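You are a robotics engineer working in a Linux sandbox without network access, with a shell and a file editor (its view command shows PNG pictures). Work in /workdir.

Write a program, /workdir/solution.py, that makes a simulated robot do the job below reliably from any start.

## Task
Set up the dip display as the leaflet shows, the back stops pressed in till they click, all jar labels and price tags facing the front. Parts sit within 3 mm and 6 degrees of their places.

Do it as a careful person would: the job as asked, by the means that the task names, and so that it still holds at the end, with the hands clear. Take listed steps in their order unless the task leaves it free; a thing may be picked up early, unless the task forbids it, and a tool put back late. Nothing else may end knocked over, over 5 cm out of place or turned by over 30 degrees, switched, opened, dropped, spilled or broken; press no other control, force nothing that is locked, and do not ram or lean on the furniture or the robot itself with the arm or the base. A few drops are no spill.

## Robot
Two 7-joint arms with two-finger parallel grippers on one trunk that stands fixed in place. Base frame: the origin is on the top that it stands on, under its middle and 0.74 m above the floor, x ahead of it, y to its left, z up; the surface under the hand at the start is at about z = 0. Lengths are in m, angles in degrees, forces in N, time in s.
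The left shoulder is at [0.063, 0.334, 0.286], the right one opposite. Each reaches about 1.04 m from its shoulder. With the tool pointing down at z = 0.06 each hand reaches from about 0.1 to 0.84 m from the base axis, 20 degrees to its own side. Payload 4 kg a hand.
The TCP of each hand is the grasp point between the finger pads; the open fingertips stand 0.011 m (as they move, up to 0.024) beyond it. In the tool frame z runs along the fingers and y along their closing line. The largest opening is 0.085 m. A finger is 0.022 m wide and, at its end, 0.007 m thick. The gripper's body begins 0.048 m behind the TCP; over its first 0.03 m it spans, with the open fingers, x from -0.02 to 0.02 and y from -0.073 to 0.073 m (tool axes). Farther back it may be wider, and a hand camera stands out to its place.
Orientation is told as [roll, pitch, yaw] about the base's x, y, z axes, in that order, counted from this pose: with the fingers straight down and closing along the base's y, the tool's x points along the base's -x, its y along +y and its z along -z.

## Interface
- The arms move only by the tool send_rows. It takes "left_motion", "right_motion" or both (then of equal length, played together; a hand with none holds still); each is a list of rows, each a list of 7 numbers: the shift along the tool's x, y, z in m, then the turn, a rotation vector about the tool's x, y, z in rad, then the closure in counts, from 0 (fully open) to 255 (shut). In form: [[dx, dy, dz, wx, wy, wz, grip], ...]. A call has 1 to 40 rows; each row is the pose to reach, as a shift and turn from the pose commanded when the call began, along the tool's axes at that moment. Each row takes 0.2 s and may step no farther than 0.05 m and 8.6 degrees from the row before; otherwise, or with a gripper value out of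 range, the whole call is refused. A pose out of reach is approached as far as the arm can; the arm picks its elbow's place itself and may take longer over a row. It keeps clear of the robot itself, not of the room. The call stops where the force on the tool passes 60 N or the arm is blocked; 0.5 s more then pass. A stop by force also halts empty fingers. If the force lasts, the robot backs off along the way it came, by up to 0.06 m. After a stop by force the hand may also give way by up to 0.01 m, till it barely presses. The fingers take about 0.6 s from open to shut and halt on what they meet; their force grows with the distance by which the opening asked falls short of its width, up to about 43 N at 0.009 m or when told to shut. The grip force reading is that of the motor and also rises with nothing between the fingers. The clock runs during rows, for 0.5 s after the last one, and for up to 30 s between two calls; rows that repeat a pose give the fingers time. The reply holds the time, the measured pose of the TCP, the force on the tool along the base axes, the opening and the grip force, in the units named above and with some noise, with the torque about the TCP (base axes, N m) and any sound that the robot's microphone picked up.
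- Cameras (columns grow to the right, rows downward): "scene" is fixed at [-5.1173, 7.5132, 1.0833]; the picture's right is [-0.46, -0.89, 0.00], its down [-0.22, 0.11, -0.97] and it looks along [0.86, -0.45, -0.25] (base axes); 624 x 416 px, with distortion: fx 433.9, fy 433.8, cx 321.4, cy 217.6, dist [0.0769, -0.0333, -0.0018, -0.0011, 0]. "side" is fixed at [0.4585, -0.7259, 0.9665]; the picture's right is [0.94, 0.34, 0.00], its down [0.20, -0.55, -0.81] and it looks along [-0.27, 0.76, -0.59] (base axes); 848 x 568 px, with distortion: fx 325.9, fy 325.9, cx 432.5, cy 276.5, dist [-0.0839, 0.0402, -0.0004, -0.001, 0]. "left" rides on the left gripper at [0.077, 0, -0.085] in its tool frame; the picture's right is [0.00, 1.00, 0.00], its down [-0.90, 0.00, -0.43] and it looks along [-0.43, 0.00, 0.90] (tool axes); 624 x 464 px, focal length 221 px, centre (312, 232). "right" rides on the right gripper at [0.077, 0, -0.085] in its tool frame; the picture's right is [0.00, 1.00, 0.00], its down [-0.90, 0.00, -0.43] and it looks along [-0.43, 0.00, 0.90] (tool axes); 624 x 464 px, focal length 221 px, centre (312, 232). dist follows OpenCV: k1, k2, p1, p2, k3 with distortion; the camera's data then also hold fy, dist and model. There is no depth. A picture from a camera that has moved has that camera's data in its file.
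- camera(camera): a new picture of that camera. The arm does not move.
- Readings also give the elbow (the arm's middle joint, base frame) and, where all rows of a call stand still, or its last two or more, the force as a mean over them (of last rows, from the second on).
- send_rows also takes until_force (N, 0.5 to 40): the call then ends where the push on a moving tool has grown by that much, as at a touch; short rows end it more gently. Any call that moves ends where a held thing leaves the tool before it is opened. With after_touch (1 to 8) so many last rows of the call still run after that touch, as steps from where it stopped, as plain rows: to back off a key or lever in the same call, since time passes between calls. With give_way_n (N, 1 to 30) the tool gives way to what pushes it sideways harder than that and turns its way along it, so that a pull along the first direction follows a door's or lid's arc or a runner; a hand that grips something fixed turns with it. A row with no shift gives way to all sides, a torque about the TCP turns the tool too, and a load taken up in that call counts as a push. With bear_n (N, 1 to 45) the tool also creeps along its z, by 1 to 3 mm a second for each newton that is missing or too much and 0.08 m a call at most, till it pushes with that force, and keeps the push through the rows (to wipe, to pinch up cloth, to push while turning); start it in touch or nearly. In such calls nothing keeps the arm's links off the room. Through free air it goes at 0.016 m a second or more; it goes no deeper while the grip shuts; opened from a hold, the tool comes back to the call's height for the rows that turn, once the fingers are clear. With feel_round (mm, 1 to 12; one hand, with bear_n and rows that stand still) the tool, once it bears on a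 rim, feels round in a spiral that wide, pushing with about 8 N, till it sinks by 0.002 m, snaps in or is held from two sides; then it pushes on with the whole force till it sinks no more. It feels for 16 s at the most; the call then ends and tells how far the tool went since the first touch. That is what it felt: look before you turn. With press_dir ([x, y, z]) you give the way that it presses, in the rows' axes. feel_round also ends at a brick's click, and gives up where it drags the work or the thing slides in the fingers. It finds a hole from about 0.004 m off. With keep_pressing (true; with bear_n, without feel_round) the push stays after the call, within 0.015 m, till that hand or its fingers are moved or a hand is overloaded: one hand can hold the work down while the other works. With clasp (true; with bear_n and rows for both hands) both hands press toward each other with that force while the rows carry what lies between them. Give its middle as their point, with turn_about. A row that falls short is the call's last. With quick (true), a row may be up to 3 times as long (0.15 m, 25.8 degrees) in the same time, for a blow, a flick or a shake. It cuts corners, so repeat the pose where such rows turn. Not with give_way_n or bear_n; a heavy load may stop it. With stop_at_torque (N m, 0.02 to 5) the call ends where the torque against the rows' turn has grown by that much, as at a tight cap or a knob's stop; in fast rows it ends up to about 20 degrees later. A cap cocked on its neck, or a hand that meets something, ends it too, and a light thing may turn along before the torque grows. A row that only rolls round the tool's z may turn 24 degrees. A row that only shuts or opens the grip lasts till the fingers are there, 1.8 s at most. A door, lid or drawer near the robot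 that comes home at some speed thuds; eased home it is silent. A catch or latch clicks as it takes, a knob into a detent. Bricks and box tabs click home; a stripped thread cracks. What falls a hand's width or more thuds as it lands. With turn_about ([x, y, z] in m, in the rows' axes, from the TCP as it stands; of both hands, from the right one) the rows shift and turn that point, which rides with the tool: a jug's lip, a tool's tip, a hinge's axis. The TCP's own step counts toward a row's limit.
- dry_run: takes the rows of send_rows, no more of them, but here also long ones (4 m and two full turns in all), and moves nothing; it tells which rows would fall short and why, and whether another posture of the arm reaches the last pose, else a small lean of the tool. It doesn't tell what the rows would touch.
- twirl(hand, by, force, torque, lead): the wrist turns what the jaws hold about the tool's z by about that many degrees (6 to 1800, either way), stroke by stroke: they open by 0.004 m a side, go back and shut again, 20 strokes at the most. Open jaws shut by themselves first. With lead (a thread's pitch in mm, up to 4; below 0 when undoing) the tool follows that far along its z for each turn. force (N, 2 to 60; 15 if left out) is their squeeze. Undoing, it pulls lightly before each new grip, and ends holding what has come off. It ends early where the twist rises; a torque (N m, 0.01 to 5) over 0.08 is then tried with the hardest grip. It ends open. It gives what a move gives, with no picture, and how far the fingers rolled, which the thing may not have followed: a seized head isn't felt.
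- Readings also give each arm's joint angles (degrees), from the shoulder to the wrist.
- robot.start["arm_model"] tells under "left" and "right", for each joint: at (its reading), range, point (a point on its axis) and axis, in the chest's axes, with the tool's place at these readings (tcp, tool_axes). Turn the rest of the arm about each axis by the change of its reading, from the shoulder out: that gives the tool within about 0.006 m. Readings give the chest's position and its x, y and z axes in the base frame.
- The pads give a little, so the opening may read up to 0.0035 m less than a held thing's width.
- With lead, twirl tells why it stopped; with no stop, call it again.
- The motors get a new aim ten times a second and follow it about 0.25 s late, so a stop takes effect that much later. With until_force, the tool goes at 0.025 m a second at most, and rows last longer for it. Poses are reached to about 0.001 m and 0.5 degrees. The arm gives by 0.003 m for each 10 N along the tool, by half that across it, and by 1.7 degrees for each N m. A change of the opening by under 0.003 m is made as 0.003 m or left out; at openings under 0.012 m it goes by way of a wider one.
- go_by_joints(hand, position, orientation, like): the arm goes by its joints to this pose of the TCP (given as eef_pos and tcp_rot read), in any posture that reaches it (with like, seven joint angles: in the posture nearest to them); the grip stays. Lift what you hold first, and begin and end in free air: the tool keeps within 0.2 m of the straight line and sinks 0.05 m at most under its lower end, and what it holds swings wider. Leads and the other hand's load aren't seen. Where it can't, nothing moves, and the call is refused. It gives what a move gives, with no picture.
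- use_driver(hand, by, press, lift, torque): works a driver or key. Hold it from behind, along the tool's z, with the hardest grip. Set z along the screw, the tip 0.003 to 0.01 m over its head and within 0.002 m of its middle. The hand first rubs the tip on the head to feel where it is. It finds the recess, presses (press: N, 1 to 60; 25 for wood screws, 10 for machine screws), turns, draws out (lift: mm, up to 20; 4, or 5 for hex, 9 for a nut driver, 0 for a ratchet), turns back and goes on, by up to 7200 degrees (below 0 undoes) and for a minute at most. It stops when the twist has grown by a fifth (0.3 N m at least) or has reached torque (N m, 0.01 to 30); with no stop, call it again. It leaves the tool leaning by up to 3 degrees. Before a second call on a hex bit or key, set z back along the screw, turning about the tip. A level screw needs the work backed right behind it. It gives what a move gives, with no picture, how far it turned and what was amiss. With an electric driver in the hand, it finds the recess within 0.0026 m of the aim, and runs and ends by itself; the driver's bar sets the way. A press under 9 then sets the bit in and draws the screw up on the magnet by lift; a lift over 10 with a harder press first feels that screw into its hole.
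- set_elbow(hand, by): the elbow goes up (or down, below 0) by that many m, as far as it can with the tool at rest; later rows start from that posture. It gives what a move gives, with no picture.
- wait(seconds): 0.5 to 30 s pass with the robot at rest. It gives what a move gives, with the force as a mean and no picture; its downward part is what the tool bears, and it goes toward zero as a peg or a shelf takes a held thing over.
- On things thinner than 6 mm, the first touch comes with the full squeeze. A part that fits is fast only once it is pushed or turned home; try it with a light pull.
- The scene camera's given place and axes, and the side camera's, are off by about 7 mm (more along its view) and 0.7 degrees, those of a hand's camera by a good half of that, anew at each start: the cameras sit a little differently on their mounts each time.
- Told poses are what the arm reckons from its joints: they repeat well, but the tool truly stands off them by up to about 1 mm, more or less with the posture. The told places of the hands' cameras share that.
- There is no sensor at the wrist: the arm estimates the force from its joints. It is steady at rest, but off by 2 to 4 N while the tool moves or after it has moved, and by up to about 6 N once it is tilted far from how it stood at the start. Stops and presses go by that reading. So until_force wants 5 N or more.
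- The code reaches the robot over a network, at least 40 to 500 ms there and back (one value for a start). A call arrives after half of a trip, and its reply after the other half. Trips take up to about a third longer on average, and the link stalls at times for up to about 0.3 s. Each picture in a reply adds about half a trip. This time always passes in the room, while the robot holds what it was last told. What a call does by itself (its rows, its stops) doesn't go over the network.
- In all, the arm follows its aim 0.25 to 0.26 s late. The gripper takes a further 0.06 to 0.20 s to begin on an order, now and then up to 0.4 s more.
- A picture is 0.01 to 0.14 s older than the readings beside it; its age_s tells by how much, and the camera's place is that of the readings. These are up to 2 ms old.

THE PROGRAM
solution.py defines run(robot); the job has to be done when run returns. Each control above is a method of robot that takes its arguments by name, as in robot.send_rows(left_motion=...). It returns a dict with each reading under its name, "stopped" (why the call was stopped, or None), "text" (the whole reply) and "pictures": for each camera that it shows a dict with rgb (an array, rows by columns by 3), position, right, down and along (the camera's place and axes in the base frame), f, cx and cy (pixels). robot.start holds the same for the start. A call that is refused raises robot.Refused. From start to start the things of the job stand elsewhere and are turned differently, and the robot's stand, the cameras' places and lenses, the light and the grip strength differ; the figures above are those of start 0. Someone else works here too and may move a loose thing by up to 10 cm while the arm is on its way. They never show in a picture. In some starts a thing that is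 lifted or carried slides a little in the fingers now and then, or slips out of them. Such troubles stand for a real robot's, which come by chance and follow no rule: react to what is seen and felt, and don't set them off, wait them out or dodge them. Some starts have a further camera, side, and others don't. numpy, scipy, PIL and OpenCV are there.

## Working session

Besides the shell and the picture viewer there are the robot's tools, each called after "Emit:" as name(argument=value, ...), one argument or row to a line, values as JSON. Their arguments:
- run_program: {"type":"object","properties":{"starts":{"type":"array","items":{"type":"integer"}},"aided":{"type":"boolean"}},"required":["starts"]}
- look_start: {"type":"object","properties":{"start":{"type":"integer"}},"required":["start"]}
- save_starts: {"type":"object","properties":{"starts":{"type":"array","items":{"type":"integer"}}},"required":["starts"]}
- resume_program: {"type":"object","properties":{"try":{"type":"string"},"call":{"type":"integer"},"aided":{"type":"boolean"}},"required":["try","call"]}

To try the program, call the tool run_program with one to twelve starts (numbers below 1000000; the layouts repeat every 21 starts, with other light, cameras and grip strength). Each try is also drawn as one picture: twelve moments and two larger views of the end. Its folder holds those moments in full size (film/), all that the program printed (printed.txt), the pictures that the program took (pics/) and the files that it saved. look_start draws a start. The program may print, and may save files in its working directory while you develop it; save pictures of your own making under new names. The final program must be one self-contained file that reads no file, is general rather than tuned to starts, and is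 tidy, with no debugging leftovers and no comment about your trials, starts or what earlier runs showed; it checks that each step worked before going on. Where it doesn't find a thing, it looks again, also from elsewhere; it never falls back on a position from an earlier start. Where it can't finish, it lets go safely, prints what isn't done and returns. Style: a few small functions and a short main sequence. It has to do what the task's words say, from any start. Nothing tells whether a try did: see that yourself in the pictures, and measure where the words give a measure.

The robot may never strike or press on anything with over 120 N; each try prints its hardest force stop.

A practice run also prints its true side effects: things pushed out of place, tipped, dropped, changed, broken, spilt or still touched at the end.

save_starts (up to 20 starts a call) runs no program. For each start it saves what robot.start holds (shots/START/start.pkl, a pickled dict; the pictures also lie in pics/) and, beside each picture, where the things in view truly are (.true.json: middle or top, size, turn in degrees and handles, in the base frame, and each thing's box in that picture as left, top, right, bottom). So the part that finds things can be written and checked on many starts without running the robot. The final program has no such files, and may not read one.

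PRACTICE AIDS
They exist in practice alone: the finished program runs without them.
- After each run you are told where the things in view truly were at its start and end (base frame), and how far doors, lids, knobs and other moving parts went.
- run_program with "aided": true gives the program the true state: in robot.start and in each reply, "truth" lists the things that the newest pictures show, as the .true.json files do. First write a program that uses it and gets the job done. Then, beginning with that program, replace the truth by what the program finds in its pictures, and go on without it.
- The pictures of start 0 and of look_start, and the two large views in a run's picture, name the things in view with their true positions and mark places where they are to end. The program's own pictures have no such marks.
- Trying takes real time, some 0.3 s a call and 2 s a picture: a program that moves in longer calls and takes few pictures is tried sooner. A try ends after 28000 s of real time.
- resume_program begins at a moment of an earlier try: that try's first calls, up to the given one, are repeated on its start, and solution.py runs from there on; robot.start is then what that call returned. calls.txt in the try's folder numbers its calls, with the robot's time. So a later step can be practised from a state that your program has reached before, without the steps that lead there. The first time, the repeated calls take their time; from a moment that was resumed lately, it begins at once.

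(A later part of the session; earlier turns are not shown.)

```bash
cd /workdir && cat mk.py tail_log.py mkres.py ed.py dev.py tools.py tail_res.py; ls runs; df -h /workdir | tail -1
```

```text
# usage: mk.py tail.py  -> solution.py = sources + tail
import sys,glob
src=''.join(open(f).read() for f in sorted(glob.glob('/workdir/src/[a-y]_*.py')))
open('/workdir/solution.py','w').write(src+''.join('\n\n'+open(f).read() for f in sys.argv[1:]))
import sys, time, pickle, traceback, re
_run=run
class _Spy:
    def __init__(s,r): s.r=r; s.start=r.start; s.Refused=r.Refused; s.n=0; s.t=0; s.truth=[]; s.note=''
    def __getattr__(s,name):
        f=getattr(s.r,name)
        def call(**k):
            try: r=f(**k)
            except s.r.Refused as e: print('      !! refused',name,e); raise
            s.n+=1; s.t=r.get('t',s.t); s.last=r
            if 'truth' in r: s.truth=r['truth']
            _T.write(f'--- {s.n} {name} {[(a,len(b) if isinstance(b,list) else b) for a,b in k.items()]}\n{r["text"]}\n')
            h='left' if 'left_motion' in k or k.get('hand')=='left' else 'right'
            snd=[l for l in r['text'].split('\n') if re.search('sound|heard|click|thud',l,re.I)]
            if name=='dry_run':
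                if 'fall short' in r['text']: print(f'      #{s.n} dry',h,r['text'][:400].replace('\n',' | '))
            elif name!='camera' and (r.get('stopped') or snd or 'until_force' in k or name!='send_rows' or abs(r[h+'_ft_force'][2])>9):
                print(f'      #{s.n} t={s.t:.0f}',name,h,k.get('until_force',k.get('by','')),np.round(np.array(r[h+'_eef_pos'])*1000,1),'F',r[h+'_ft_force'],'gap',r[h+'_finger_gap'],re.sub('the force on the tool changed.*','touch',r.get('stopped') or '')[:150],snd or '')
            return r
        return call
def _fmt(v):
    if isinstance(v,Move): return ' '.join(map(_fmt,v))
    if isinstance(v,Arm): return v.name
    if isinstance(v,Grasp): return 'grasp(w%d %s lean%.0f)'%(v.width*1000,np.round(v.pose[:3,3]*1000),angle(v.pose[:3,2],-Z))
    if isinstance(v,Body): return '%s@%s/%.0f'%(v,np.round(v.pose[:3,3]*1000,1),yaw_of(v.pose))
    if isinstance(v,np.ndarray) and v.shape==(4,4): return '%s/%.1f'%(np.round(v[:3,3]*1000,1),yaw_of(v))
    if isinstance(v,(list,tuple)): return '['+' '.join(map(_fmt,v[:1] if v and isinstance(v[0],(Body,View)) else v[:5]))+']'
    if isinstance(v,(float,np.floating)): return '%.3g'%v
    if isinstance(v,(Room,View)) or callable(v): return ''
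    return str(v)
_depth=[0]
def _trace(owner,name,enter=True):
    f=owner[name] if isinstance(owner,dict) else getattr(owner,name)
    def g(*a,**k):
        pre=' '*_depth[0]; c=time.process_time(); txt=' '.join(filter(None,map(_fmt,a)))
        if enter: print(f'{pre}> {name} #{_S.n} t={_S.t:.0f}',txt)
        _depth[0]+=1
        try: r=f(*a,**k)
        except Trouble as e: print(f'{pre}!! {name}: {type(e).__name__} {e}'); raise
        finally: _depth[0]-=1
        if r is not None or not enter: print(f'{pre}= {name}',txt if not enter else '','->',_fmt(r),'(%.1fs)'%(time.process_time()-c))
        return r
    if isinstance(owner,dict): owner[name]=g
    else: setattr(owner,name,g)
_NAMES=dict(divider='divider',stop='stop',fence='fence',jar='jar',tag='price tag',flag='flag')
def _versus(b):
    c=(lambda S:apply(b.pose,(S.low.min(0)+S.high.max(0))/2))(Scene([b.at(pose())]))
    T=[t for t in _S.truth if _NAMES.get(b.kind,'?') in t['name'] and (b.colour or '') in t['name']]
    if not T: return None
    t=min(T,key=lambda t:np.linalg.norm(t['centre']-c)); off=90; m=180 if b.kind in TWO_FACED else 360
    return np.round((t['centre']-c)*1000,1),round((t['yaw']+off-yaw_of(b.pose)+m/2)%m-m/2,1),t['tilt']
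_look=Room.look
def _look2(room,arm):
    v=_look(room,arm); v.n=_S.n; who=sys._getframe(1).f_code.co_name
    pickle.dump(dict(n=_S.n,who=who,arm=arm.name,pose=arm.pose,gap=arm.gap,mount=arm.mount,gain=arm.gain,told=v.told,f=v.f,centre=v.centre,truth=_S.truth,
        held=room.things.index(arm.held) if arm.held else None,blockers=[(b.kind,b.pose) for b in v.blockers],other_gap=room.other(arm).gap,
        things=[(b.kind,b.colour,b.pose,room.things.index(b.holder) if b.holder else None,b.seated) for b in room.things]),_L); _L.flush()
    out=[]
    if _S.truth:
        for b in room.things:
            d=_versus(b) if b.kind in _NAMES else None
            if d and (b is arm.held or b is _S.part or 3<np.linalg.norm(d[0])<50 and b.kind=='jar'): out.append(f'{b}{"*" if b is arm.held else ""} true-est {d[0]} yaw {d[1]} tilt {d[2]}')
    print(' '*_depth[0]+f'look #{_S.n} {arm.name} ({who})','; '.join(out))
    return v
Room.look=_look2
def run(robot):
    global _S,_T,_L
    out=sys.stdout; sys.stdout=open('log.txt','w',buffering=1); _T=open('texts.txt','w',buffering=1); _L=open('looks.pkl','wb'); _S=_Spy(robot); _S.part=None
    np.set_printoptions(suppress=True,linewidth=200)
    G=globals()
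    def remember(name,i):
        f=G[name]
        def g(*a,**k): _S.part=a[i]; return f(*a,**k)
        G[name]=g
    remember('pick',2); remember('face',1)
    for n in _ENTER:
        if n in G: _trace(G,n)
        elif hasattr(Room,n): _trace(Room,n)
        elif hasattr(Arm,n): _trace(Arm,n)
    for n in _EXIT:
        if n in G: _trace(G,n,False)
        elif hasattr(Room,n): _trace(Room,n,False)
    try: _run(_S)
    except Exception: traceback.print_exc(file=sys.stdout); print('CRASH',file=out)
    print('END t=%.0f cpu=%.0f calls=%d'%(_S.t,time.process_time(),_S.n))
    sys.stdout.flush(); print(''.join(l for l in open('log.txt') if l.startswith(('Not done','END','the ')))[:300],file=out); sys.stdout=out
_ENTER='install pick put swing survey press gauge refind'.split()
_EXIT='locate calibrate next_move align face measure inspect hanging ways_in best_press lower'.split()
# usage: mkres.py run n [tails...]: solution.py that goes on from look n of a run
import sys,pickle,base64,os,glob
from dev import looks, ld
run,n=sys.argv[1],int(sys.argv[2]); L=looks(run); d=L[n]
cal={x['arm']:(x['mount'],x['gain']) for k,x in L.items() if k<=n}
st=ld('shots/%d/start.pkl'%(int(d['run'].split('start')[1])%21%20))
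blob=base64.b64encode(pickle.dumps(dict(things=d['things'],cal=cal,model=st['arm_model'],chest=st['chest position']))).decode()
open('tail_res.py','w').write(f'''import pickle,base64
_ST=pickle.loads(base64.b64decode({blob!r}))
def _restore(room):
    W=[TABLE if k=='table' else Body(k,p,c) for k,c,p,_,_ in _ST['things']]
    for b,(_,_,_,h,s) in zip(W,_ST['things']): b.holder=None if h is None else W[h]; b.seated=bool(s or h is not None and W[h].kind=='base')
    room.things=W
    for a in room.arms: a.mount,a.gain=_ST['cal'][a.name]; a.closure=int(np.clip(round(255*(1-a.gap/WIDEST)),0,255))
Room.survey=_restore
_install=install
def install(room,kind,colour,place):
    goal=room.one('base').pose@place
    if not any(b.seated and b.kind==kind and apart(b.pose,goal)[0]<0.01 for b in room.things): _install(room,kind,colour,place)
_init=Room.__init__
def _init2(s,robot):
    robot.start.setdefault('arm_model',_ST['model']); robot.start.setdefault('chest position',_ST['chest']); _init(s,robot)
Room.__init__=_init2
''')
os.system('python mk.py tail_res.py '+' '.join(sys.argv[3:])+' tail_log.py')
k=list(L).index(n); calls=[l for l in open(d['run']+'/calls.txt') if 'camera' in l]; print(d['run'],calls[k][:80])
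def sub(f,*pairs):
    s=open(f).read()
    for a,b in zip(pairs[::2],pairs[1::2]):
        assert a in s,(f,a); s=s.replace(a,b)
    open(f,'w').write(s)
def cut(f,a,b,new):
    s=open(f).read(); i=s.index(a); j=s.index(b,i+1) if b else len(s); open(f,'w').write(s[:i]+new+s[j:])
import glob, pickle, types, json, sys
from tools import mont, truth, ld
SRC=''.join(open(f).read() for f in sorted(glob.glob('/workdir/src/[a-y]_*.py')))
import os
if open('/workdir/built.py').read()!=SRC:
    open(f'/workdir/b{os.getpid()}.tmp','w').write(SRC); os.replace(f'/workdir/b{os.getpid()}.tmp','/workdir/built.py')
from built import *
TOOL_DOWN=np.diag([-1.,1,-1])
class FakeHand:
    def __init__(s,mount=None): s.mount=np.eye(4) if mount is None else mount
    def set(s,P,gap): s.pose=P; s.gap=gap; return s
    def body(s): return Body('hand',s.pose,solids=gripper(round(s.gap/MM)))
def oldview(f,hand):
    d=ld(f); return View(d['pic'],hand.set(pose(d['p'],d['R']),d['gap']))
def true_world(s):
    T=truth(s); g=lambda n:[t for t in T if n in t['name']]
    W=[Body('table',pose())]
    def P(t): return pose([*t['centre'][:2],t['foot_top_z'][0]],Z*(t['yaw']+90))
    f=g('front fence')[0]; rack=pose([*f['centre'][:2],0],Z*f['yaw'])@pose([0,-0.072,0]); W.append(Body('rack',rack))
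    W+=[Body('divider',rack@pose([0,y*MM,0.008])) for y in (-72,-36,0,36)]+[Body('fence',rack@pose([0,0.072,0.006],Z*90))]
    f=g('flag')[0]; board=pose([*f['centre'][:2],0],Z*f['yaw'])@pose([-0.030,0.115,0]); W.append(Body('board',board))
    W+=[Body('stop',board@pose([0.03,y*MM,0.006])) for y in (85,10,-65)]
    W+=[Body('tag',board@pose([-0.035,y*MM,0.005]),c) for y,c in zip((85,10,-65),('red','yellow','green'))]
    W+=[Body('flag',board@pose([0.03,-0.115,0.005],Z*90))]
    W+=[Body('jar',P(t),t['name'].split()[0]) for t in g('jar')]
    W.append(Body('base',pose([*BASES[s%21],0])))
    return W
BASES={0:(.29,.1),7:(.29,-.1),12:(.29,-.2),15:(.29,-.2)}
BASES.update({s:(.29,.2) for s in (2,3,4,6,8,9,11,17,19)}); BASES.update({s:(.24,.25) for s in (5,13,16)}); BASES.update({s:(.24,-.25) for s in (1,10,14,18)})
def overlay(v,bodies,scale=2,gamma=0.6):
    sc=Scene(bodies+[v.hand_body]); im=np.clip((v.rgb[...,::-1].clip(0,255)/255)**gamma*270,0,255).astype('u1'); im=cv2.resize(im,None,fx=scale,fy=scale,interpolation=cv2.INTER_CUBIC)
    eye=v.pose[:3,3]
    for i,(s,b) in enumerate(zip(sc.solids,sc.owners)):
        if b.kind=='table': continue
        P=apply(b.pose,s.points); front=(sc.planes[i][:,:3]@eye+sc.planes[i][:,3]>0)[s.faces]
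        n=sc.planes[i][:,:3][s.faces]; sharp=(n[:,0]*n[:,1]).sum(1)<0.9
        P=P[front.any(1)&(sharp|~front.all(1))]
        if not len(P): continue
        d,_,_=sc.cast(eye,unit(P-eye),np.full(len(P),i)); P=P[d>np.linalg.norm(P-eye,axis=1)-0.001]
        for u in v.pixels(P):
            if v.inside(u,0): cv2.circle(im,tuple((((u+0.5)*scale-0.5)*16).round().astype(int)),14,(255,0,255) if b.kind!='hand' else (0,255,0),-1,cv2.LINE_AA,4)
    return im
LANES=dict(red=68,yellow=0,green=-68)
def goals(W):
    g=lambda k,c=None:[b for b in W if b.kind==k and (c is None or b.colour==c)]
    B=g('base')[0].pose; at=lambda x,y,z:B@pose(np.array([x,y,z])*MM)
    out=[(b,at(0,y,8)) for b,y in zip(g('divider'),(-102,-34,34,102))]
    out+=[(b,at(47,y,10)) for b,y in zip(g('stop'),(68,0,-68))]+[(g('fence')[0],at(-87,0,6))]
    for k,x in enumerate((1.5,-55.5)): out+=[(g('jar',c)[k],at(x,y,20)) for c,y in LANES.items()]
    out+=[(g('tag',c)[0],at(-114,y,4)) for c,y in LANES.items()]+[(g('flag')[0],at(80,0,5))]
    return out
def arms_of(s):
    R=types.SimpleNamespace(start=ld(f'/workdir/shots/{s}/start.pkl')); return [Arm(R,n) for n in ('left','right')]
def fixed(W,arms):
    B=[b for b in W if b.kind=='base'][0]
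    return [Body('backdrop',B.pose),Body('trunk',pose())]+[Body('column',pose(a.shoulder)) for a in arms]
class FakeRoom:
    def __init__(s,k):
        s.things=true_world(k); s.arms=arms_of(k); f=fixed(s.things,s.arms); s.things.append(f[0]); s.frame=f[1:]; s.banned=set()
        s.homes={'stop':[b.pose for b in s.things if b.kind=='stop']}; s.G=[(b.kind,b.colour,g) for b,g in goals(s.things)]
    def goals(s): return s.G
    def scene(s,part=None): return Scene([b for b in s.things+s.frame if b is not part])
def rack_parts(): return [Body('rack',pose())]+[Body('divider',pose([0,y*MM,0.008])) for y in (-72,-36,0,36)]+[Body('fence',pose([0,0.072,0.006],Z*90))]
def board_parts(): return [Body('board',pose())]+[Body('stop',pose([0.03,y*MM,0.006])) for y in (85,10,-65)]+[Body('tag',pose([-0.035,y*MM,0.005]),c) for y,c in zip((85,10,-65),('red','yellow','green'))]+[Body('flag',pose([0.03,-0.115,0.005],Z*90))]
def load_survey(f):
    k,V=ld(f); arms=arms_of(k); A={a.name:a for a in arms}; fr=[Body('trunk',pose())]+[Body('column',pose(a.shoulder)) for a in arms]; out=[]
    for d in V:
        v=View(d['pic'],A[d['arm']],fr+[Body('hand',d['pose'],solids=gripper(round(d['gap']/MM)))]); v.tag=d['tag']; out.append(v)
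    return k,arms,out
def err(a,b):
    t=twist(inv(a)@b); return np.r_[t[:3]*1000,np.degrees(t[3:])].round(1)
def show(v,bodies,others,scale=2,reach=2):
    im=np.clip((v.rgb[...,::-1].clip(0,255)/255)**0.8*265,0,255).astype('u1'); im=cv2.resize(im,None,fx=scale,fy=scale,interpolation=cv2.INTER_CUBIC)
    e=Edges(v,bodies,others,reach); U=v.pixels(e.points); m=np.abs(((U-e.found)*e.across).sum(1))
    for u,s,d in zip(U,e.strong,m): cv2.circle(im,tuple((((u+0.5)*scale-0.5)*16).round().astype(int)),int(7*scale),(0,255,0) if s and d<1 else (255,0,255) if s else (0,0,255),-1,cv2.LINE_AA,4)
    return im
def looks(run):
    run=run if run.startswith('runs') else glob.glob(f'/workdir/runs/{run}*')[0]; out={}; f=open(run+'/looks.pkl','rb')
    F=sorted((x for x in glob.glob(run+'/pics/*.png') if '/000_' not in x),key=lambda x:int(x.split('/')[-1].split('_')[0]))
    while True:
        try: d=pickle.load(f); d['run']=run; d['file']=F[len(out)] if F else None; out[d['n']]=d
        except Exception: return out
def restore(d):
    "-> view, things, held"
    rgb=cv2.imread(d['file'])[...,::-1]; T=d['told']
    pic=dict(rgb=rgb,position=T[:3,3],right=T[:3,0],down=T[:3,1],along=T[:3,2],f=d['f'],cx=d['centre'][0]+.5,cy=d['centre'][1]+.5)
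    gaps=iter((d['gap'],d['other_gap']))
    B=[Body(k,p,solids=gripper(round(next(gaps)/MM)) if k=='hand' else None) for k,p in d['blockers']]
    v=View(pic,types.SimpleNamespace(mount=d['mount'],gain=d['gain'],pose=d['pose'],name=d['arm']),B)
    W=[Body(k,p,c) for k,c,p,_,_ in d['things']]
    for b,(_,_,_,h,s) in zip(W,d['things']): b.holder=None if h is None else W[h]; b.seated=s
    return v,W,(None if d['held'] is None else W[d['held']])
def wire(v,bodies,W,scale=3,gamma=0.55,box=None):
    sc=Scene(W+v.blockers); im=np.clip((v.rgb[...,::-1].clip(0,255)/255)**gamma*270,0,255).astype('u1'); im=cv2.resize(im,None,fx=scale,fy=scale,interpolation=cv2.INTER_CUBIC)
    eye=v.pose[:3,3]
    for i,(s,b) in enumerate(zip(sc.solids,sc.owners)):
        if b not in bodies: continue
        P=apply(b.pose,s.points); front=(sc.planes[i][:,:3]@eye+sc.planes[i][:,3]>0)[s.faces]
        n=sc.planes[i][:,:3][s.faces]; sharp=(n[:,0]*n[:,1]).sum(1)<0.9
        P=P[front.any(1)&(sharp|~front.all(1))]
        if not len(P): continue
        d,_,_=sc.cast(eye,unit(P-eye),np.full(len(P),i)); P=P[d>np.linalg.norm(P-eye,axis=1)-0.001]
        for u in v.pixels(P):
            if v.inside(u,0): cv2.circle(im,tuple((((u+0.5)*scale-0.5)*16).round().astype(int)),18,(255,0,255),-1,cv2.LINE_AA,4)
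    return im if box is None else im[box[1]*scale:box[3]*scale,box[0]*scale:box[2]*scale]
def survey_views(run):
    "views of the survey with freshly calibrated mounts, the world after the survey, true jars"
    L=looks(run); ns=list(L)
    sv=[n for n in ns if L[n]['who'] in ('sweep','peek') and any(k=='unknown' for k,*_ in L[n]['things'])]
    after=[n for n in ns if n>sv[-1]]; _,W,_=restore(L[after[0]]); V=[]
    A={a:types.SimpleNamespace(mount=np.eye(4),gain=[L[n]['gain'] for n in ns if L[n]['arm']==a][-1],name=a) for a in ('left','right')}
    for n in sv:
        v,w,_=restore(L[n]); v.arm=A[L[n]['arm']]; v.n=n; v.who=L[n]['who']; V.append(v)
        if v.who=='peek' and not hasattr(A['left'],'base'): A['left'].base=[b for b in w if b.kind=='base'][0]
    base=A['left'].base
    m=calibrate(list(A.values()),V[:16],base,[TABLE,Body('trunk',pose())]); print(np.round(m,2),*[err(np.eye(4),A[a].mount) for a in A],err(np.eye(4),base.pose))
    T={tuple(t['centre']):t for n in sv for t in L[n]['truth']}
    return V,W,list(T.values())
import json, glob, pickle, numpy as np, cv2
def truth(s):
    out=[]
    for f in glob.glob(f'/workdir/shots/{s}/pics/*.true.json'):
        for t in json.load(open(f))['things']:
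            if not any(t['name']==u['name'] and t['centre']==u['centre'] for u in out): out.append(t)
    return sorted(out,key=lambda t:(t['name'],t['centre'][1]))
def mont(files,out,cols=2,scale=1.0,rot=False,crop=None):
    ims=[]
    for f in files:
        a=cv2.imread(f) if isinstance(f,str) else f
        if crop: a=a[crop[1]:crop[3],crop[0]:crop[2]]
        if rot: a=a[::-1,::-1]
        a=cv2.resize(a,None,fx=scale,fy=scale,interpolation=cv2.INTER_CUBIC if scale>1 else cv2.INTER_AREA)
        ims.append(a)
    h=max(a.shape[0] for a in ims); w=max(a.shape[1] for a in ims)
    ims=[np.pad(a,((0,h-a.shape[0]),(0,w-a.shape[1]),(0,0))) for a in ims]
    while len(ims)%cols: ims.append(np.zeros_like(ims[0]))
    cv2.imwrite(out,np.vstack([np.hstack(ims[i:i+cols]) for i in range(0,len(ims),cols)]))
def ray(p,uv): 
    return p['along']+p['right']*(uv[0]-p['cx'])/p['f']+p['down']*(uv[1]-p['cy'])/p['f']
def back(p,uv,z):
    d=ray(p,uv); return p['position']+d*(z-p['position'][2])/d[2]
def tri(obs):
    A=np.zeros((3,3)); b=np.zeros(3)
    for p,uv in obs:
        d=ray(p,uv); d/=np.linalg.norm(d); M=np.eye(3)-np.outer(d,d); A+=M; b+=M@p['position']
    return np.linalg.solve(A,b)
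def ld(f): return pickle.load(open(f,'rb'))
np.set_printoptions(precision=4,suppress=True,linewidth=200)
def proj(p,P):
    q=np.asarray(P)-p['position']; z=q@p['along']
    return np.stack([q@p['right']/z*p['f']+p['cx'],q@p['down']/z*p['f']+p['cy']],-1)
def rectify(p,c,half,res,z,yaw=0):
    X,Y=np.meshgrid(np.arange(half[0],-half[0],-res),np.arange(half[1],-half[1],-res),indexing='ij')
    cs,sn=np.cos(np.radians(yaw)),np.sin(np.radians(yaw))
    uv=proj(p,np.stack([c[0]+cs*X-sn*Y,c[1]+sn*X+cs*Y,0*X+z],-1)).astype('f4')
    return cv2.remap(p['rgb'],uv[...,0],uv[...,1],cv2.INTER_CUBIC)[...,::-1].copy()
def grid(im,half,res,step=0.01):
    for k in np.arange(-round(half[0]/step),round(half[0]/step)+1):
        v=int(round((half[0]-k*step)/res)); cv2.line(im,(0,v),(8 if k%5 else 20,v),(0,255,255),1)
    for k in np.arange(-round(half[1]/step),round(half[1]/step)+1):
        u=int(round((half[1]-k*step)/res)); cv2.line(im,(u,0),(u,8 if k%5 else 20),(0,255,255),1)
    return im
import pickle,base64
_ST=pickle.loads(base64.b64decode('gASVHRgAAAAAAAB9lCiMBnRoaW5nc5RdlCgojAV0YWJsZZROjBZudW1weS5fY29yZS5tdWx0aWFycmF5lIwMX3JlY29uc3RydWN0lJOUjAVudW1weZSMB25kYXJyYXmUk5RLAIWUQwFilIeUUpQoSwFLBEsEhpRoB4wFZHR5cGWUk5SMAmY4lImIh5RSlChLA4wBPJROTk5K/////0r/////SwB0lGKJQ4AAAAAAAADwPwAAAAAAAAAAAAAAAAAAAAAAAAAAAAAAAAAAAAAAAAAAAAAAAAAA8D8AAAAAAAAAAAAAAAAAAAAAAAAAAAAAAAAAAAAAAAAAAAAAAAAAAPA/AAAAAAAAAAAAAAAAAAAAAAAAAAAAAAAAAAAAAAAAAAAAAAAAAADwP5R0lGJOiXSUKIwIYmFja2Ryb3CUTmgGaAlLAIWUaAuHlFKUKEsBSwRLBIaUaBOJQ4BXHLlY///vPzJc8h/73Uk/NT98xf2P6L2e6ESY8rHOP0Vc8h/73Um/Why5WP//7z9e3qzDXPjjPSk1F734CtC/erAyaQaU6D0rUeuiZfPjvQAAAAAAAPA/JTLbuKphAj4AAAAAAAAAAAAAAAAAAAAAAAAAAAAAAAAAAAAAAADwP5R0lGJOiXSUKIwEYmFzZZROaAZoCUsAhZRoC4eUUpQoSwFLBEsEhpRoE4lDgDHJbGDv/+8/E8Do/seVUj+bwoTc/kNvP1jn3OXEu84/wOBGDvFxUr/+Y49o+f/vPwuXoSorWmK/7VS3TZMA0L/ACzi7TElvv7eFiNgeUWI/RfSaduv/7z8UYwtDP237vgAAAAAAAAAAAAAAAAAAAAAAAAAAAAAAAAAAAAAAAPA/lHSUYk6JdJQojARyYWNrlE5oBmgJSwCFlGgLh5RSlChLAUsESwSGlGgTiUOAuAapSL9i7D+dF3EC64vdvyUHutruukc/uDoRCj98yj8SU+Jb7IvdP1yfz5q4Yuw/IpXDrE3cY78WEbOhxRCdPzIQQQRoQD8/HORk1DJbZD/3+3JJ+f/vP/iQIXGr//o+AAAAAAAAAAAAAAAAAAAAAAAAAAAAAAAAAAAAAAAA8D+UdJRiTol0lCiMB2RpdmlkZXKUTmgGaAlLAIWUaAuHlFKUKEsBSwRLBIaUaBOJQ4AyyWxg7//vPxHA6P7HlVI/m8KE3P5Dbz/YMjpw+rjOP8XgRg7xcVK//WOPaPn/7z8Ll6EqK1pivxOeOSMIiNa/wgs4u0xJb7+4hYjYHlFiP0X0mnbr/+8/UKTTNvS5fz8AAAAAAAAAAAAAAAAAAAAAAAAAAAAAAAAAAAAAAADwP5R0lGJLAoh0lChoMU5oBmgJS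wCFlGgLh5RSlChLAUsESwSGlGgTiUOAMMlsYO//7z8RwOj+x5VSP5vChNz+Q28/vYUjf4G7zj/C4EYO8XFSv/1jj2j5/+8/CpehKitaYr8eVa9c7C3Sv8MLOLtMSW+/t4WI2B5RYj9F9Jp26//vP72K0iixLIA/AAAAAAAAAAAAAAAAAAAAAAAAAAAAAAAAAAAAAAAA8D+UdJRiSwKIdJQoaDFOaAZoCUsAhZRoC4eUUpQoSwFLBEsEhpRoE4lDgDLJbGDv/+8/E8Do/seVUj+bwoTc/kNvP5vYDI4Ivs4/xeBGDvFxUr/+Y49o+f/vPwyXoSorWmK/NhhKLKGny7/CCzi7TElvv7iFiNgeUWI/RfSaduv/7z8/Qzs2aHyAPwAAAAAAAAAAAAAAAAAAAAAAAAAAAAAAAAAAAAAAAPA/lHSUYksCiHSUKGgxTmgGaAlLAIWUaAuHlFKUKEsBSwRLBIaUaBOJQ4AwyWxg7//vPxLA6P7HlVI/m8KE3P5Dbz9mK/acj8DOP8LgRg7xcVK//2OPaPn/7z8Ll6EqK1piv0eGNZ9p88K/wws4u0xJb7+4hYjYHlFiP0X0mnbr/+8/zvujQx/MgD8AAAAAAAAAAAAAAAAAAAAAAAAAAAAAAAAAAAAAAADwP5R0lGJLAoh0lCiMBWZlbmNllE5oBmgJSwCFlGgLh5RSlChLAUsESwSGlGgTiUOAMslsYO//7z8TwOj+x5VSP53ChNz+Q28/Ucf54bmZwz/F4EYO8XFSv/5jj2j5/+8/C5ehKitaYr++BNC+Yf7Pv8ELOLtMSW+/t4WI2B5RYj9F9Jp26//vP9WKTEdf1Hk/AAAAAAAAAAAAAAAAAAAAAAAAAAAAAAAAAAAAAAAA8D+UdJRiSwKIdJQojAVib2FyZJROaAZoCUsAhZRoC4eUUpQoSwFLBEsEhpRoE4lDgHNfimPtt+8/OwPbNs3wwL9ILOD+TNRYv9IHzEMOLL0/pv5zHMDwwD/MTmsA77fvP7rC3bjR1lG/TvvYQSQQ4r8CcDS7y/haP4BbeRnOykw/by1FWfz/7z8SQRyT6j41PwAAAAAAAAAAAAAAAAAAAAAAAAAAAAAAAAAAAAAAAPA/lHSUYk6JdJQojARzdG9wlE5oBmgJSwCFlGgLh5RSlChLAUsESwSGlGgTiUOAM8lsYO//7z8TwOj+x5VSP6DChNz+Q28/Vk0APW1g0j/F4EYO8XFSv/5jj2j5/+8/D5ehKitaYr9AAdFnvAHQv8ULOLtMSW+/t4WI2B5RYj9L9Jp26//vP/4Dk2zh7H8/AAAAAAAAAAAAAAAAAAAAAAAAAAAAAAAAAAAAAAAA8D+UdJRiSwKIdJQoaF5OaAZoCUsAhZRoC4eUUpQoSwFLBEsEhpRoE4lDgDDJbGDv/+8/EsDo/seVUj+bwoTc/kNvP+qji7UpX9I/xuBGDvFxUr8AZI9o+f/vPwyXoSorWmK/Q0pbLthb1L/CCzi7TElvv7qFiNgeUWI/RfSaduv/7z/cksFRc01/PwAAAAAAAAAAAAAAAAAAAAAAAAAAAAAAAAAAAAAAAPA/lHSUYksCiHSUKGheTmgGaAlLAIWUaAuHlFKUKEsBSwRLBIaUaBOJQ4AxyWxg7//vPxHA6P7HlVI/m8KE3P5Dbz++9nTEsGHSP77gRg7xcVK//WOPaPn/7z8Ll6EqK1piv4JwjUJBT8e/wgs4u0xJb7+5hYjYHlFiP0X0mnbr/+8/iDqywydGgD8AAAAAAAAAAAAAAAAAAAAAAAAAAAAAAAAAAAAAAADwP5R0lGJLAoh0lCiMBGZsYWeUTmgGaAlLAIWUaAuHlFKUKEsBSwRLBIaUaBOJQ4A5A9s2zfDAv3NfimPtt++/SCzg/kzUWL90Vvss51bEP8xOawDvt+8/pP5zHMDwwL+6wt240dZRvz4daPVzleW/eVt5Gc7KTD8CcDS7y/hav28tRVn8/+8/SF7YP6KYdT8AAAAAAAAAAAAAAAAAAAAAAAAAAAAAAAAAAAAAAADwP5R0lGJLCYl0lCiMA3RhZ5SMA3JlZJRoBmgJSwCFlGgLh5RSlChLAUsESwSGlGgTiUOAc1+KY+237z87A9s2zfDAv0gs4P5M1Fi/OIS9JLlosT+m/nMcwPDAP8xOawDvt+8/usLduNHWUb/3Me564AffvwJwNLvL+Fo/gFt5Gc7KTD9vLUVZ/P/vPy4chXOz4HU/AAAAAAAAAAAAAAAAAAAAAAAAAAAAAAAAAAAAAAAA8D+UdJRiSwmJdJQoaHyMBnllbGxvd5RoBmgJSwCFlGgLh5RSlChLAUsESwSGlGgTiUOAc1+KY+237z87A9s2zfDAv0gs4P5M1Fi/UF5eUz7zsz+m/nMcwPDAP8xOawDvt+8/u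sLduNHWUb/ivhj37uThvwJwNLvL+Fo/gFt5Gc7KTD9vLUVZ/P/vP4iS4YSZm3U/AAAAAAAAAAAAAAAAAAAAAAAAAAAAAAAAAAAAAAAA8D+UdJRiSwmJdJQoaHyMBWdyZWVulGgGaAlLAIWUaAuHlFKUKEsBSwRLBIaUaBOJQ4ABAAAAAADgP6pMWOh6tuu/AAAAAAAAAAAL16NwPQrXP6pMWOh6tus/AQAAAAAA4D8AAAAAAAAAALwehetRuM4/AAAAAAAAAAAAAAAAAAAAAAAAAAAAAPA/AAAAAAAAAAAAAAAAAAAAAAAAAAAAAAAAAAAAAAAAAAAAAAAAAADwP5R0lGJOiXSUKIwDamFylGh9aAZoCUsAhZRoC4eUUpQoSwFLBEsEhpRoE4lDgL6zmR7w/+8/zGAruxeIRD8tEqZu2XZvPy/L3yqL8M4/2YEOPqY5RL/ux6Rh+f/vP7tHMahT82O/lQTT8eZPx7+q2vYnBnpvv2Xl1wNR7mM/HYPiT+r/7z9IygNLdGeUPwAAAAAAAAAAAAAAAAAAAAAAAAAAAAAAAAAAAAAAAPA/lHSUYksCiHSUKGiVaI1oBmgJSwCFlGgLh5RSlChLAUsESwSGlGgTiUOAMMlsYO//7z8PwOj+x5VSP5vChNz+Q28/1Ay4+OTszj/E4EYO8XFSv/5jj2j5/+8/C5ehKitaYr/3groWclvUv8ALOLtMSW+/t4WI2B5RYj9F9Jp26//vP5H7JtqcSpQ/AAAAAAAAAAAAAAAAAAAAAAAAAAAAAAAAAAAAAAAA8D+UdJRiSwKIdJQoaJVofWgGaAlLAIWUaAuHlFKUKEsBSwRLBIaUaBOJQ4AyyWxg7//vPxPA6P7HlVI/m8KE3P5Dbz+CfOA4MKbHP8HgRg7xcVK//mOPaPn/7z8Ml6EqK1piv1PtJsZaTMe/wAs4u0xJb7+5hYjYHlFiP0b0mnbr/+8/K+kD3mTTlD8AAAAAAAAAAAAAAAAAAAAAAAAAAAAAAAAAAAAAAADwP5R0lGJLAoh0lCholWiFaAZoCUsAhZRoC4eUUpQoSwFLBEsEhpRoE4lDgDDJbGDv/+8/EsDo/seVUj+bwoTc/kNvP6gp9ympo8c/wuBGDvFxUr//Y49o+f/vPwyXoSorWmK/rL+dKUkA0L+/Czi7TElvv7eFiNgeUWI/RfSaduv/7z/jjE9XiauUPwAAAAAAAAAAAAAAAAAAAAAAAAAAAAAAAAAAAAAAAPA/lHSUYksCiHSUKGiVaI1oBmgJSwCFlGgLh5RSlChLAUsESwSGlGgTiUOAMMlsYO//7z8RwOj+x5VSP5vChNz+Q28/x9YNGyKhxz++4EYO8XFSv/5jj2j5/+8/CJehKitaYr+jCCjwZFrUv78LOLtMSW+/uIWI2B5RYj9D9Jp26//vP54wm9Ctg5Q/AAAAAAAAAAAAAAAAAAAAAAAAAAAAAAAAAAAAAAAA8D+UdJRiSwKIdJRljANjYWyUfZQojARsZWZ0lGgGaAlLAIWUaAuHlFKUKEsBSwRLBIaUaBOJQ4BNxSizpP/vP1ALlMH+i34/rgXvLIr4dj+K6yZd9xVUPxqcWSHKon6/ehMgrLX/7z+O5OExKKpvP5LO/CdokTc/SJEWxRradr/fN7im4gBwv7v0rlrP/+8/aLCHn0kCbL8AAAAAAAAAAAAAAAAAAAAAAAAAAAAAAAAAAAAAAADwP5R0lGJoBmgJSwCFlGgLh5RSlChLAUsDhZRoE4lDGGFlRa5uDfA/b0h+mXox8D/VLp4ZqP/vP5R0lGKGlIwFcmlnaHSUaAZoCUsAhZRoC4eUUpQoSwFLBEsEhpRoEIwCZjiUiYiHlFKUKEsDaBROTk5K/////0r/////SwB0lGKJQ4AYsjNPvv/vP2mnZQ3FnnS/szS7800Eeb+JZmwcfjtGv1MAgyYZlnQ/ypBnjOP/7z8kPUIVV2xWv+FvN8lotlM/xypQMXELeT8sstTIaOtVP4YOpOvW/+8/0X/dc+icVj8AAAAAAAAAAAAAAAAAAAAAAAAAAAAAAAAAAAAAAADwP5R0lGJoBmgJSwCFlGgLh5RSlChLAUsDhZRo0IlDGKUJ9o+2yu8/JF2tFO7B7j8BkgETFBzuP5R0lGKGlHWMBW1vZGVslH2UKIwEbGVmdJR9lCiMAmF0lF2UKEdARwZmZmZmZkdANPrhR64Ue0e/9XCj1wo9cUdAUjmZmZmZmkc/4UeuFHrhSEdAVYPXCj1wpEdAYJXCj1wo9mWMBXJhbmdllF2UKF2UKEfAZeAAAAAAAEdAZeAAAAAAAGVdlChHwF+AAAAAAABHQF+AAAAAAABlXZQoR8Bl4AAAAAAAR0Bl4AAAAAAAZV2UKEdAAAAAAAAAAEdAYiAAAAAAA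GVdlChHwGXgAAAAAABHQGXgAAAAAABlXZQoR8BdQAAAAAAAR0BdQAAAAAAAZV2UKEfAZeAAAAAAAEdAZeAAAAAAAGVljAVwb2ludJRdlChdlChHP664UeuFHrhHP9UeuFHrhR9Hv8BsImgJ1JVlXZQoRz+wW8AaNuLrRz/VW1c+qzZ6RwAAAAAAAAAAZV2UKEc/vuYx+KCQLkc/0itq59Vmz0c/ySbpeNT99GVdlChHP8WK2rn1WbRHP8zZ6D5CWu5HP9km6XjU/fRlXZQoRz/TfpD/lyR0Rz+xbwBo24usRz/YP+XJHRTkZV2UKEc/2BIFvAGjbke/g92X9itq6Ec/18uSOinHemVdlChHP9gTqSowVTJHv4QSBbwBo25HP8omgJ1JUYNlZYwEYXhpc5RdlChdlChHAAAAAAAAAABHAAAAAAAAAABHv/AAAAAAAABlXZQoRz/nCj1wo9cKRz/mNT987ZFoRwAAAAAAAAAAZV2UKEc/z87ZFocrAke/0H/Lkjopx0c/7eDe0ojOcGVdlChHP+eETQE6kqNHP+Wy/sVtXPtHv4E0BOpKjBVlXZQoRz/lo24uscQzR7/neaa1Cw8oR7+xR64UeuFIZV2UKEc/54hllK9PDkc/5a+36Q/5ckc/UgW8AaNuL2VdlChHP1o24uscQy1Hvxo24uscQy1Hv/AAAAAAAABlZYwGc2xpZGVzlF2UKImJiYmJiYlljAN0Y3CUXZQoRz/YFvAGjbi7R7+ERnOB19v1Rz+v5ckdFOO9ZYwJdG9vbF9heGVzlF2UKF2UKEe/8AAAAAAAAEc/Ojbi6xxDLUe/Wjbi6xxDLWVdlChHPzo24uscQy1HP/AAAAAAAABHvxo24uscQy1lXZQoRz9aNuLrHEMtR78aNuLrHEMtR7/wAAAAAAAAZWV1jAVyaWdodJR9lCho312UKEfAU2MzMzMzM0dAODCj1wo9cUdAMko9cKPXCkdAVN1wo9cKPUfAHwo9cKPXCkdAUmPXCj1wpEfAVOAAAAAAAGVo4V2UKF2UKEfAZeAAAAAAAEdAZeAAAAAAAGVdlChHwF+AAAAAAABHQF+AAAAAAABlXZQoR8Bl4AAAAAAAR0Bl4AAAAAAAZV2UKEdAAAAAAAAAAEdAYiAAAAAAAGVdlChHwGXgAAAAAABHQGXgAAAAAABlXZQoR8BdQAAAAAAAR0BdQAAAAAAAZV2UKEfAZeAAAAAAAEdAZeAAAAAAAGVlaOpdlChdlChHP664UeuFHrhHv9UeuFHrhR9Hv8BsImgJ1JVlXZQoRz+sDr7fpD/mR7/VMmF8G9pRRwAAAAAAAAAAZV2UKEc/sS13MY/FBUe/2qs2eg+Ql0c/yJAt4A0bcWVdlChHP7eNT987ZFpHv+ALeANG3F1HP9iDEm6XjVBlXZQoRz+zWoWHk92YR7/man752yLRRz/UsPJ7sv7FZV2UKEc/sG9pRGc4HUe/6aXjU/fO2Uc/0scQyylenmVdlChHP7CJoCdSVGFHv+mmtQsPJ7tHP8Adfb9If8xlZWjzXZQoXZQoRwAAAAAAAAAARwAAAAAAAAAARz/wAAAAAAAAZV2UKEc/7z987ZFoc0c/y5jH4oJAuEcAAAAAAAAAAGVdlChHv7aa1Cw8nu1HP9mbPQfIS15Hv+0wvg3tKI1lXZQoRz/vpRGc4HX3R7+zJhfBvaUSR7/Adfb9If8uZV2UKEc/u+De0ojOcEc/7n752yLQ5Uc/0hYeT3Zf2WVdlChHP+/KwIMSbphHv70h/y5I6KdHP1BiTdLxqfxlXZQoR79Nfb9If8uSRz9AYk3S8an8Rz/wAAAAAAAAZWVo/F2UKImJiYmJiYllaP5dlChHP7CQLeANG3FHv+mmtQsPJ7tHv5B8hLXcxj9lagABAABdlChdlChHv/AAAAAAAABHP0OpKjBVMmFHv019v0h/y5JlXZQoRz9DqSowVTJhRz/wAAAAAAAAR79AYk3S8an8ZV2UKEc/TX2/SH/Lkke/QGJN0vGp/Ee/8AAAAAAAAGVldXWMBWNoZXN0lF2UKEeAAAAAAAAAAEcAAAAAAAAAAEc/0kjopx3mm2V1Lg=='))
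def _restore(room):
    W=[TABLE if k=='table' else Body(k,p,c) for k,c,p,_,_ in _ST['things']]
    for b,(_,_,_,h,s) in zip(W,_ST['things']): b.holder=None if h is None else W[h]; b.seated=bool(s or h is not None and W[h].kind=='base')
    room.things=W
    for a in room.arms: a.mount,a.gain=_ST['cal'][a.name]; a.closure=int(np.clip(round(255*(1-a.gap/WIDEST)),0,255))
Room.survey=_restore
_install=install
def install(room,kind,colour,place):
    goal=room.one('base').pose@place
    if not any(b.seated and b.kind==kind and apart(b.pose,goal)[0]<0.01 for b in room.things): _install(room,kind,colour,place)
_init=Room.__init__
def _init2(s,robot):
    robot.start.setdefault('arm_model',_ST['model']); robot.start.setdefault('chest position',_ST['chest']); _init(s,robot)
Room.__init__=_init2
002_start1
003_start0
004_start0
005_start0
006_start0
007_start18
008_start21
008_start39
009_start21
009_start39
010_start21
010_start23
011_start23
012_start21
012_start22
012_start23
012_start26
012_start28
013_start21
013_start23
013_start26
013_start28
014_start26
015_start26
016_start21
016_start22
016_start23
016_start28
017_start21
017_start22
017_start24
017_start25
017_start27
017_start28
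018_start22
018_start26
018_start45
019_start22
/dev/vda        252G  1.9G   80G   3% /
```

View /workdir/start0/pics/000_side.png

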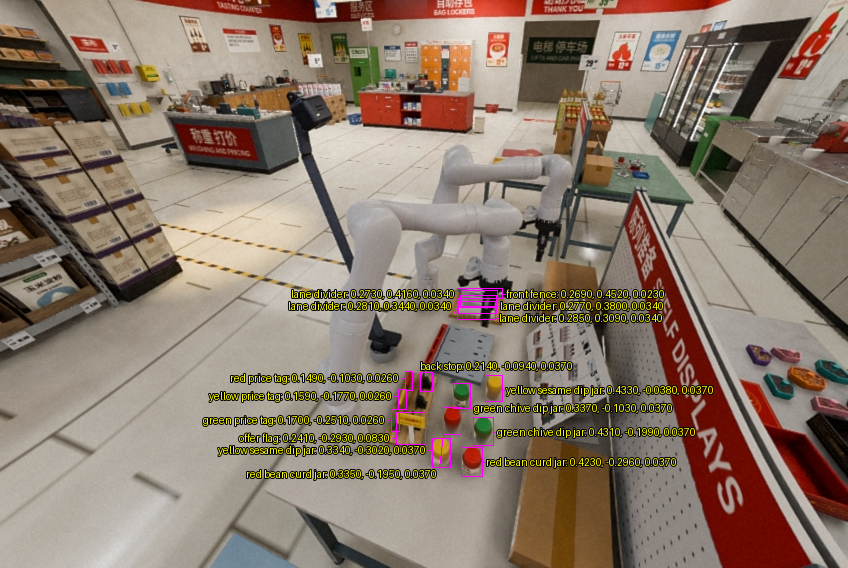

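```bash
cd /workdir && python mk.py tail_log.py && rm -rf runs/018_start26/pics runs/018_start45/pics runs/019_start22/pics; du -sh runs
```

```text
246M	runs
```

Emit:
run_program(
  starts=[22,26],
  aided=true,
)

```text
start 22: the program ran to its end; ended at 1472 s after 958 calls; force stops 0; side effects: none; picture: runs/020_start22/film.png
truly, at the start (base frame, m): red price tag middle [0.068, -0.484, 0.026], turned -83.0 degrees; red bean curd jar middle [0.285, -0.545, 0.037], turned -130.0 degrees; red bean curd jar middle [0.437, -0.655, 0.037], turned -21.0 degrees; yellow price tag middle [0.078, -0.559, 0.026], turned -83.0 degrees; yellow sesame dip jar middle [0.268, -0.642, 0.037], turned -74.0 degrees; yellow sesame dip jar middle [0.389, -0.426, 0.037], turned -88.0 degrees; green price tag middle [0.088, -0.633, 0.026], turned -83.0 degrees; green chive dip jar middle [0.258, -0.45, 0.037], turned -31.0 degrees; green chive dip jar middle [0.44, -0.558, 0.037], turned -126.0 degrees; offer flag middle [0.159, -0.675, 0.083], turned 7.0 degrees; back stop middle [0.133, -0.476, 0.037], turned -83.0 degrees; back stop middle [0.143, -0.55, 0.037], turned -83.0 degrees; back stop middle [0.152, -0.624, 0.037], turned -83.0 degrees; leaflet middle [0.555, -0.2, 0.133], turned -85.0 degrees; shelf fittings carton middle [0.605, 0.19, 0.065], turned -88.0 degrees; tag holder middle [0.114, -0.564, 0.009], turned -83.0 degrees
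truly, at the end (base frame, m): lane divider middle [0.24, -0.148, 0.034], turned -90.0 degrees; lane divider middle [0.24, -0.216, 0.034], turned -90.0 degrees; lane divider middle [0.24, -0.284, 0.034], turned -90.0 degrees; lane divider middle [0.24, -0.352, 0.034], turned -90.0 degrees; front fence middle [0.153, -0.25, 0.023], turned -90.0 degrees; red price tag middle [0.126, -0.182, 0.026], turned -90.0 degrees; red bean curd jar middle [0.285, -0.546, 0.037], turned -133.0 degrees; red bean curd jar middle [0.185, -0.182, 0.057], turned -89.0 degrees; yellow price tag middle [0.126, -0.25, 0.026], turned -89.0 degrees; yellow sesame dip jar middle [0.287, -0.667, 0.037], turned -73.0 degrees; yellow sesame dip jar middle [0.243, -0.25, 0.057], turned -89.0 degrees; green chive dip jar middle [0.242, -0.319, 0.057], turned -91.0 degrees; green chive dip jar middle [0.185, -0.319, 0.057], turned -91.0 degrees; tag holder middle [0.114, -0.563, 0.009], turned -83.0 degrees
the red jar has slipped out of the fingers
the yellow jar has slipped out of the fingers
the green tag has swung too far in the fingers
the green tag is not where it was
END t=1472 cpu=276 calls=958

start 26: the program ran to its end; ended at 1110 s after 827 calls; force stops 0; side effects: none; picture: runs/020_start26/film.png
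truly, at the start (base frame, m): lane divider middle [0.241, 0.549, 0.034], turned -80.0 degrees; lane divider middle [0.248, 0.514, 0.034], turned -80.0 degrees; lane divider middle [0.254, 0.478, 0.034], turned -80.0 degrees; lane divider middle [0.26, 0.443, 0.034], turned -80.0 degrees; front fence middle [0.235, 0.585, 0.023], turned 10.0 degrees; red bean curd jar middle [0.285, -0.045, 0.037], turned -130.0 degrees; red bean curd jar middle [0.388, -0.138, 0.037], turned -55.0 degrees; yellow sesame dip jar middle [0.293, -0.142, 0.037], turned -62.0 degrees; yellow sesame dip jar middle [0.387, 0.115, 0.037], turned -131.0 degrees; green chive dip jar middle [0.288, 0.048, 0.037], turned -16.0 degrees; green chive dip jar middle [0.417, -0.029, 0.037], turned -99.0 degrees; offer flag middle [0.156, -0.163, 0.083], turned -10.0 degrees; back stop middle [0.19, 0.035, 0.037], turned -100.0 degrees; back stop middle [0.178, -0.039, 0.037], turned -100.0 degrees; back stop middle [0.165, -0.112, 0.037], turned -100.0 degrees; fence holder middle [0.248, 0.514, 0.01], turned -80.0 degrees
truly, at the end (base frame, m): lane divider middle [0.24, 0.284, 0.034], turned -90.0 degrees; lane divider middle [0.24, 0.352, 0.034], turned -90.0 degrees; lane divider middle [0.24, 0.216, 0.034], turned -90.0 degrees; lane divider middle [0.24, 0.148, 0.034], turned -90.0 degrees; front fence middle [0.153, 0.25, 0.023], turned -90.0 degrees; red price tag middle [0.126, 0.318, 0.026], turned -90.0 degrees; red bean curd jar middle [0.242, 0.319, 0.057], turned -90.0 degrees; red bean curd jar middle [0.185, 0.318, 0.057], turned -90.0 degrees; yellow price tag middle [0.126, 0.25, 0.026], turned -90.0 degrees; yellow sesame dip jar middle [0.185, 0.251, 0.057], turned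 -91.0 degrees; yellow sesame dip jar middle [0.243, 0.251, 0.057], turned -89.0 degrees; green price tag middle [0.126, 0.182, 0.026], turned -90.0 degrees; green chive dip jar middle [0.243, 0.182, 0.057], turned -91.0 degrees; green chive dip jar middle [0.185, 0.182, 0.057], turned -89.0 degrees; offer flag middle [0.345, 0.36, 0.027], turned -163.0 degrees; back stop middle [0.287, 0.318, 0.039], turned -90.0 degrees
the right hand did not get through: out of reach
the flag is not in its place
END t=1110 cpu=95 calls=827
```

```bash
cd /workdir && grep -n "label check" runs/020_*/log.txt | cut -c1-80; echo; awk '/install .*flag/{f=1} f' runs/020_start26/log.txt | cut -c1-260 | head -70
```

```text
runs/020_start22/log.txt:230:   label check -1.0
runs/020_start22/log.txt:253:   label check 2.0
runs/020_start22/log.txt:304:   label check -1.0
runs/020_start22/log.txt:346:   label check 0.0
runs/020_start26/log.txt:221:   label check -0.0
runs/020_start26/log.txt:246:   label check 1.0
runs/020_start26/log.txt:269:   label check -1.0
runs/020_start26/log.txt:324:   label check 1.0
runs/020_start26/log.txt:348:   label check -1.0
runs/020_start26/log.txt:372:   label check 1.0

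> install #737 t=970 flag None [80.  0.  5.]/0.0
 = next_move flag@[ 154.1 -161.5    5.6]/80 [319.9 249.8   3.1]/0.1 -> 1.18 flag@[ 154.1 -161.5    5.6]/80 left grasp(w4 [  0.   0. 145.] lean0) [319.9 249.8   3.1]/0.1 (0.2s)
 > pick #737 t=970 left flag@[ 154.1 -161.5    5.6]/80 grasp(w4 [  0.   0. 145.] lean0)
  look #749 left (pick) flag true-est [ 1.8 -0.8 -0.1] yaw 0.1 tilt 2
  = align flag@[ 154.1 -161.5    5.6]/80 -> [ 3.1  0.2 -0.3]/0.2 (0.1s)
  = measure flag@[ 157.7 -160.8    5.7]/80 -> flag@[ 160.3 -161.9    6.2]/80 (0.1s)
      #751 t=997 send_rows left 10 [ 157.9 -159.4  149.4] F [-2.0, 1.2, 2.5] gap 0.0155  
 > put #756 t=1003 left [319.9 249.8   3.1]/0.1
  = ways_in left [319.9 249.8   3.1]/0.1 -> [[319.9 249.8   3.1]/0.1] (0.0s)
      #760 t=1012 send_rows left 12 [320.3 249.4 208.4] F [-3.0, 1.0, 2.4] gap 0.0047  
  look #761 left (put) flag* true-est [-0.2  1.4  0.3] yaw -0.1 tilt 0
  = align base@[239.8 249.7  -1.7]/0 -> [0.7 1.2 3.2]/-0.1 (0.3s)
  = ways_in left [320.8 250.6   5. ]/-0.0 -> [[320.8 250.6   5. ]/-0.0] (0.0s)
      #766 t=1018 send_rows left 15 [321.3 250.5 165.5] F [-2.0, 0.1, 3.0] gap 0.0047 stopped in row 12 (left hand): touch 
  = lower left [[320.8 250.6   5. ]/-0.0] [0 0] [320.8 250.6   5. ]/-0.0 -> False (0.0s)
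      #772 t=1022 send_rows left 15 [323.1 250.6 165.3] F [-1.4, -0.2, 1.2] gap 0.0047 stopped in row 4 (left hand): touch 
  = lower left [[320.8 250.6   5. ]/-0.0] [1 0] [320.8 250.6   5. ]/-0.0 -> False (0.0s)
      #778 t=1027 send_rows left 15 [321.  250.8 165.4] F [-1.8, 0.5, 4.0] gap 0.0047 stopped in row 4 (left hand): touch 
  = lower left [[320.8 250.6   5. ]/-0.0] [-1 0] [320.8 250.6   5. ]/-0.0 -> False (0.0s)
  > gauge #780 t=1029 left
   > swing #780 t=1029 right [202.4 201.7 310.7]/42.8 0.085
      #781 t=1039 go_by_joints right  [202.  202.1 310.4] F [1.3, 0.6, -1.9] gap 0.0849  
   look #783 right (peek) flag true-est [ 0.1  0.9 -0.7] yaw -0.3 tilt 1
   = hanging left -> [320.1 282.   67.2]/0.3 (1.4s)
  = ways_in left [320.8 250.6   5. ]/-0.0 -> [[320.8 250.6   5. ]/-0.0] (0.0s)
      #788 t=1047 send_rows left 15 [322.4 255.3 162.2] F [-1.0, -0.9, 2.1] gap 0.0047 stopped in row 13 (left hand): touch 
  = lower left [[320.8 250.6   5. ]/-0.0] [0 0] [320.8 250.6   5. ]/-0.0 -> True (0.0s)
 > press #790 t=1050 flag@[320.8 250.6   5. ]/-0
  = best_press flag@[320.8 250.6   5. ]/-0 -> [left [ -0.    0.  179.4]/-0.0] (0.1s)
  look #801 left (press) flag true-est [ 23.6 109.2 -55.5] yaw -73.0 tilt 108
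  = align flag@[320.8 250.6   5. ]/-0 -> [-0.6  0.2 -1.2]/-0.0 (0.2s)
      #805 t=1072 send_rows left 10 [321.3 251.8 171.3] F [-0.9, -0.3, 1.0] gap 0.0  
 !! press: Lost the flag is not in its place
the flag is not in its place
 look #812 left (peek) 
 look #820 right (peek) 
      #821 t=1096 set_elbow right 0.016301725261713473 [193.8 205.  127.3] F [0.2, -0.9, -0.9] gap 0.0849  
END t=1110 cpu=95 calls=827
```

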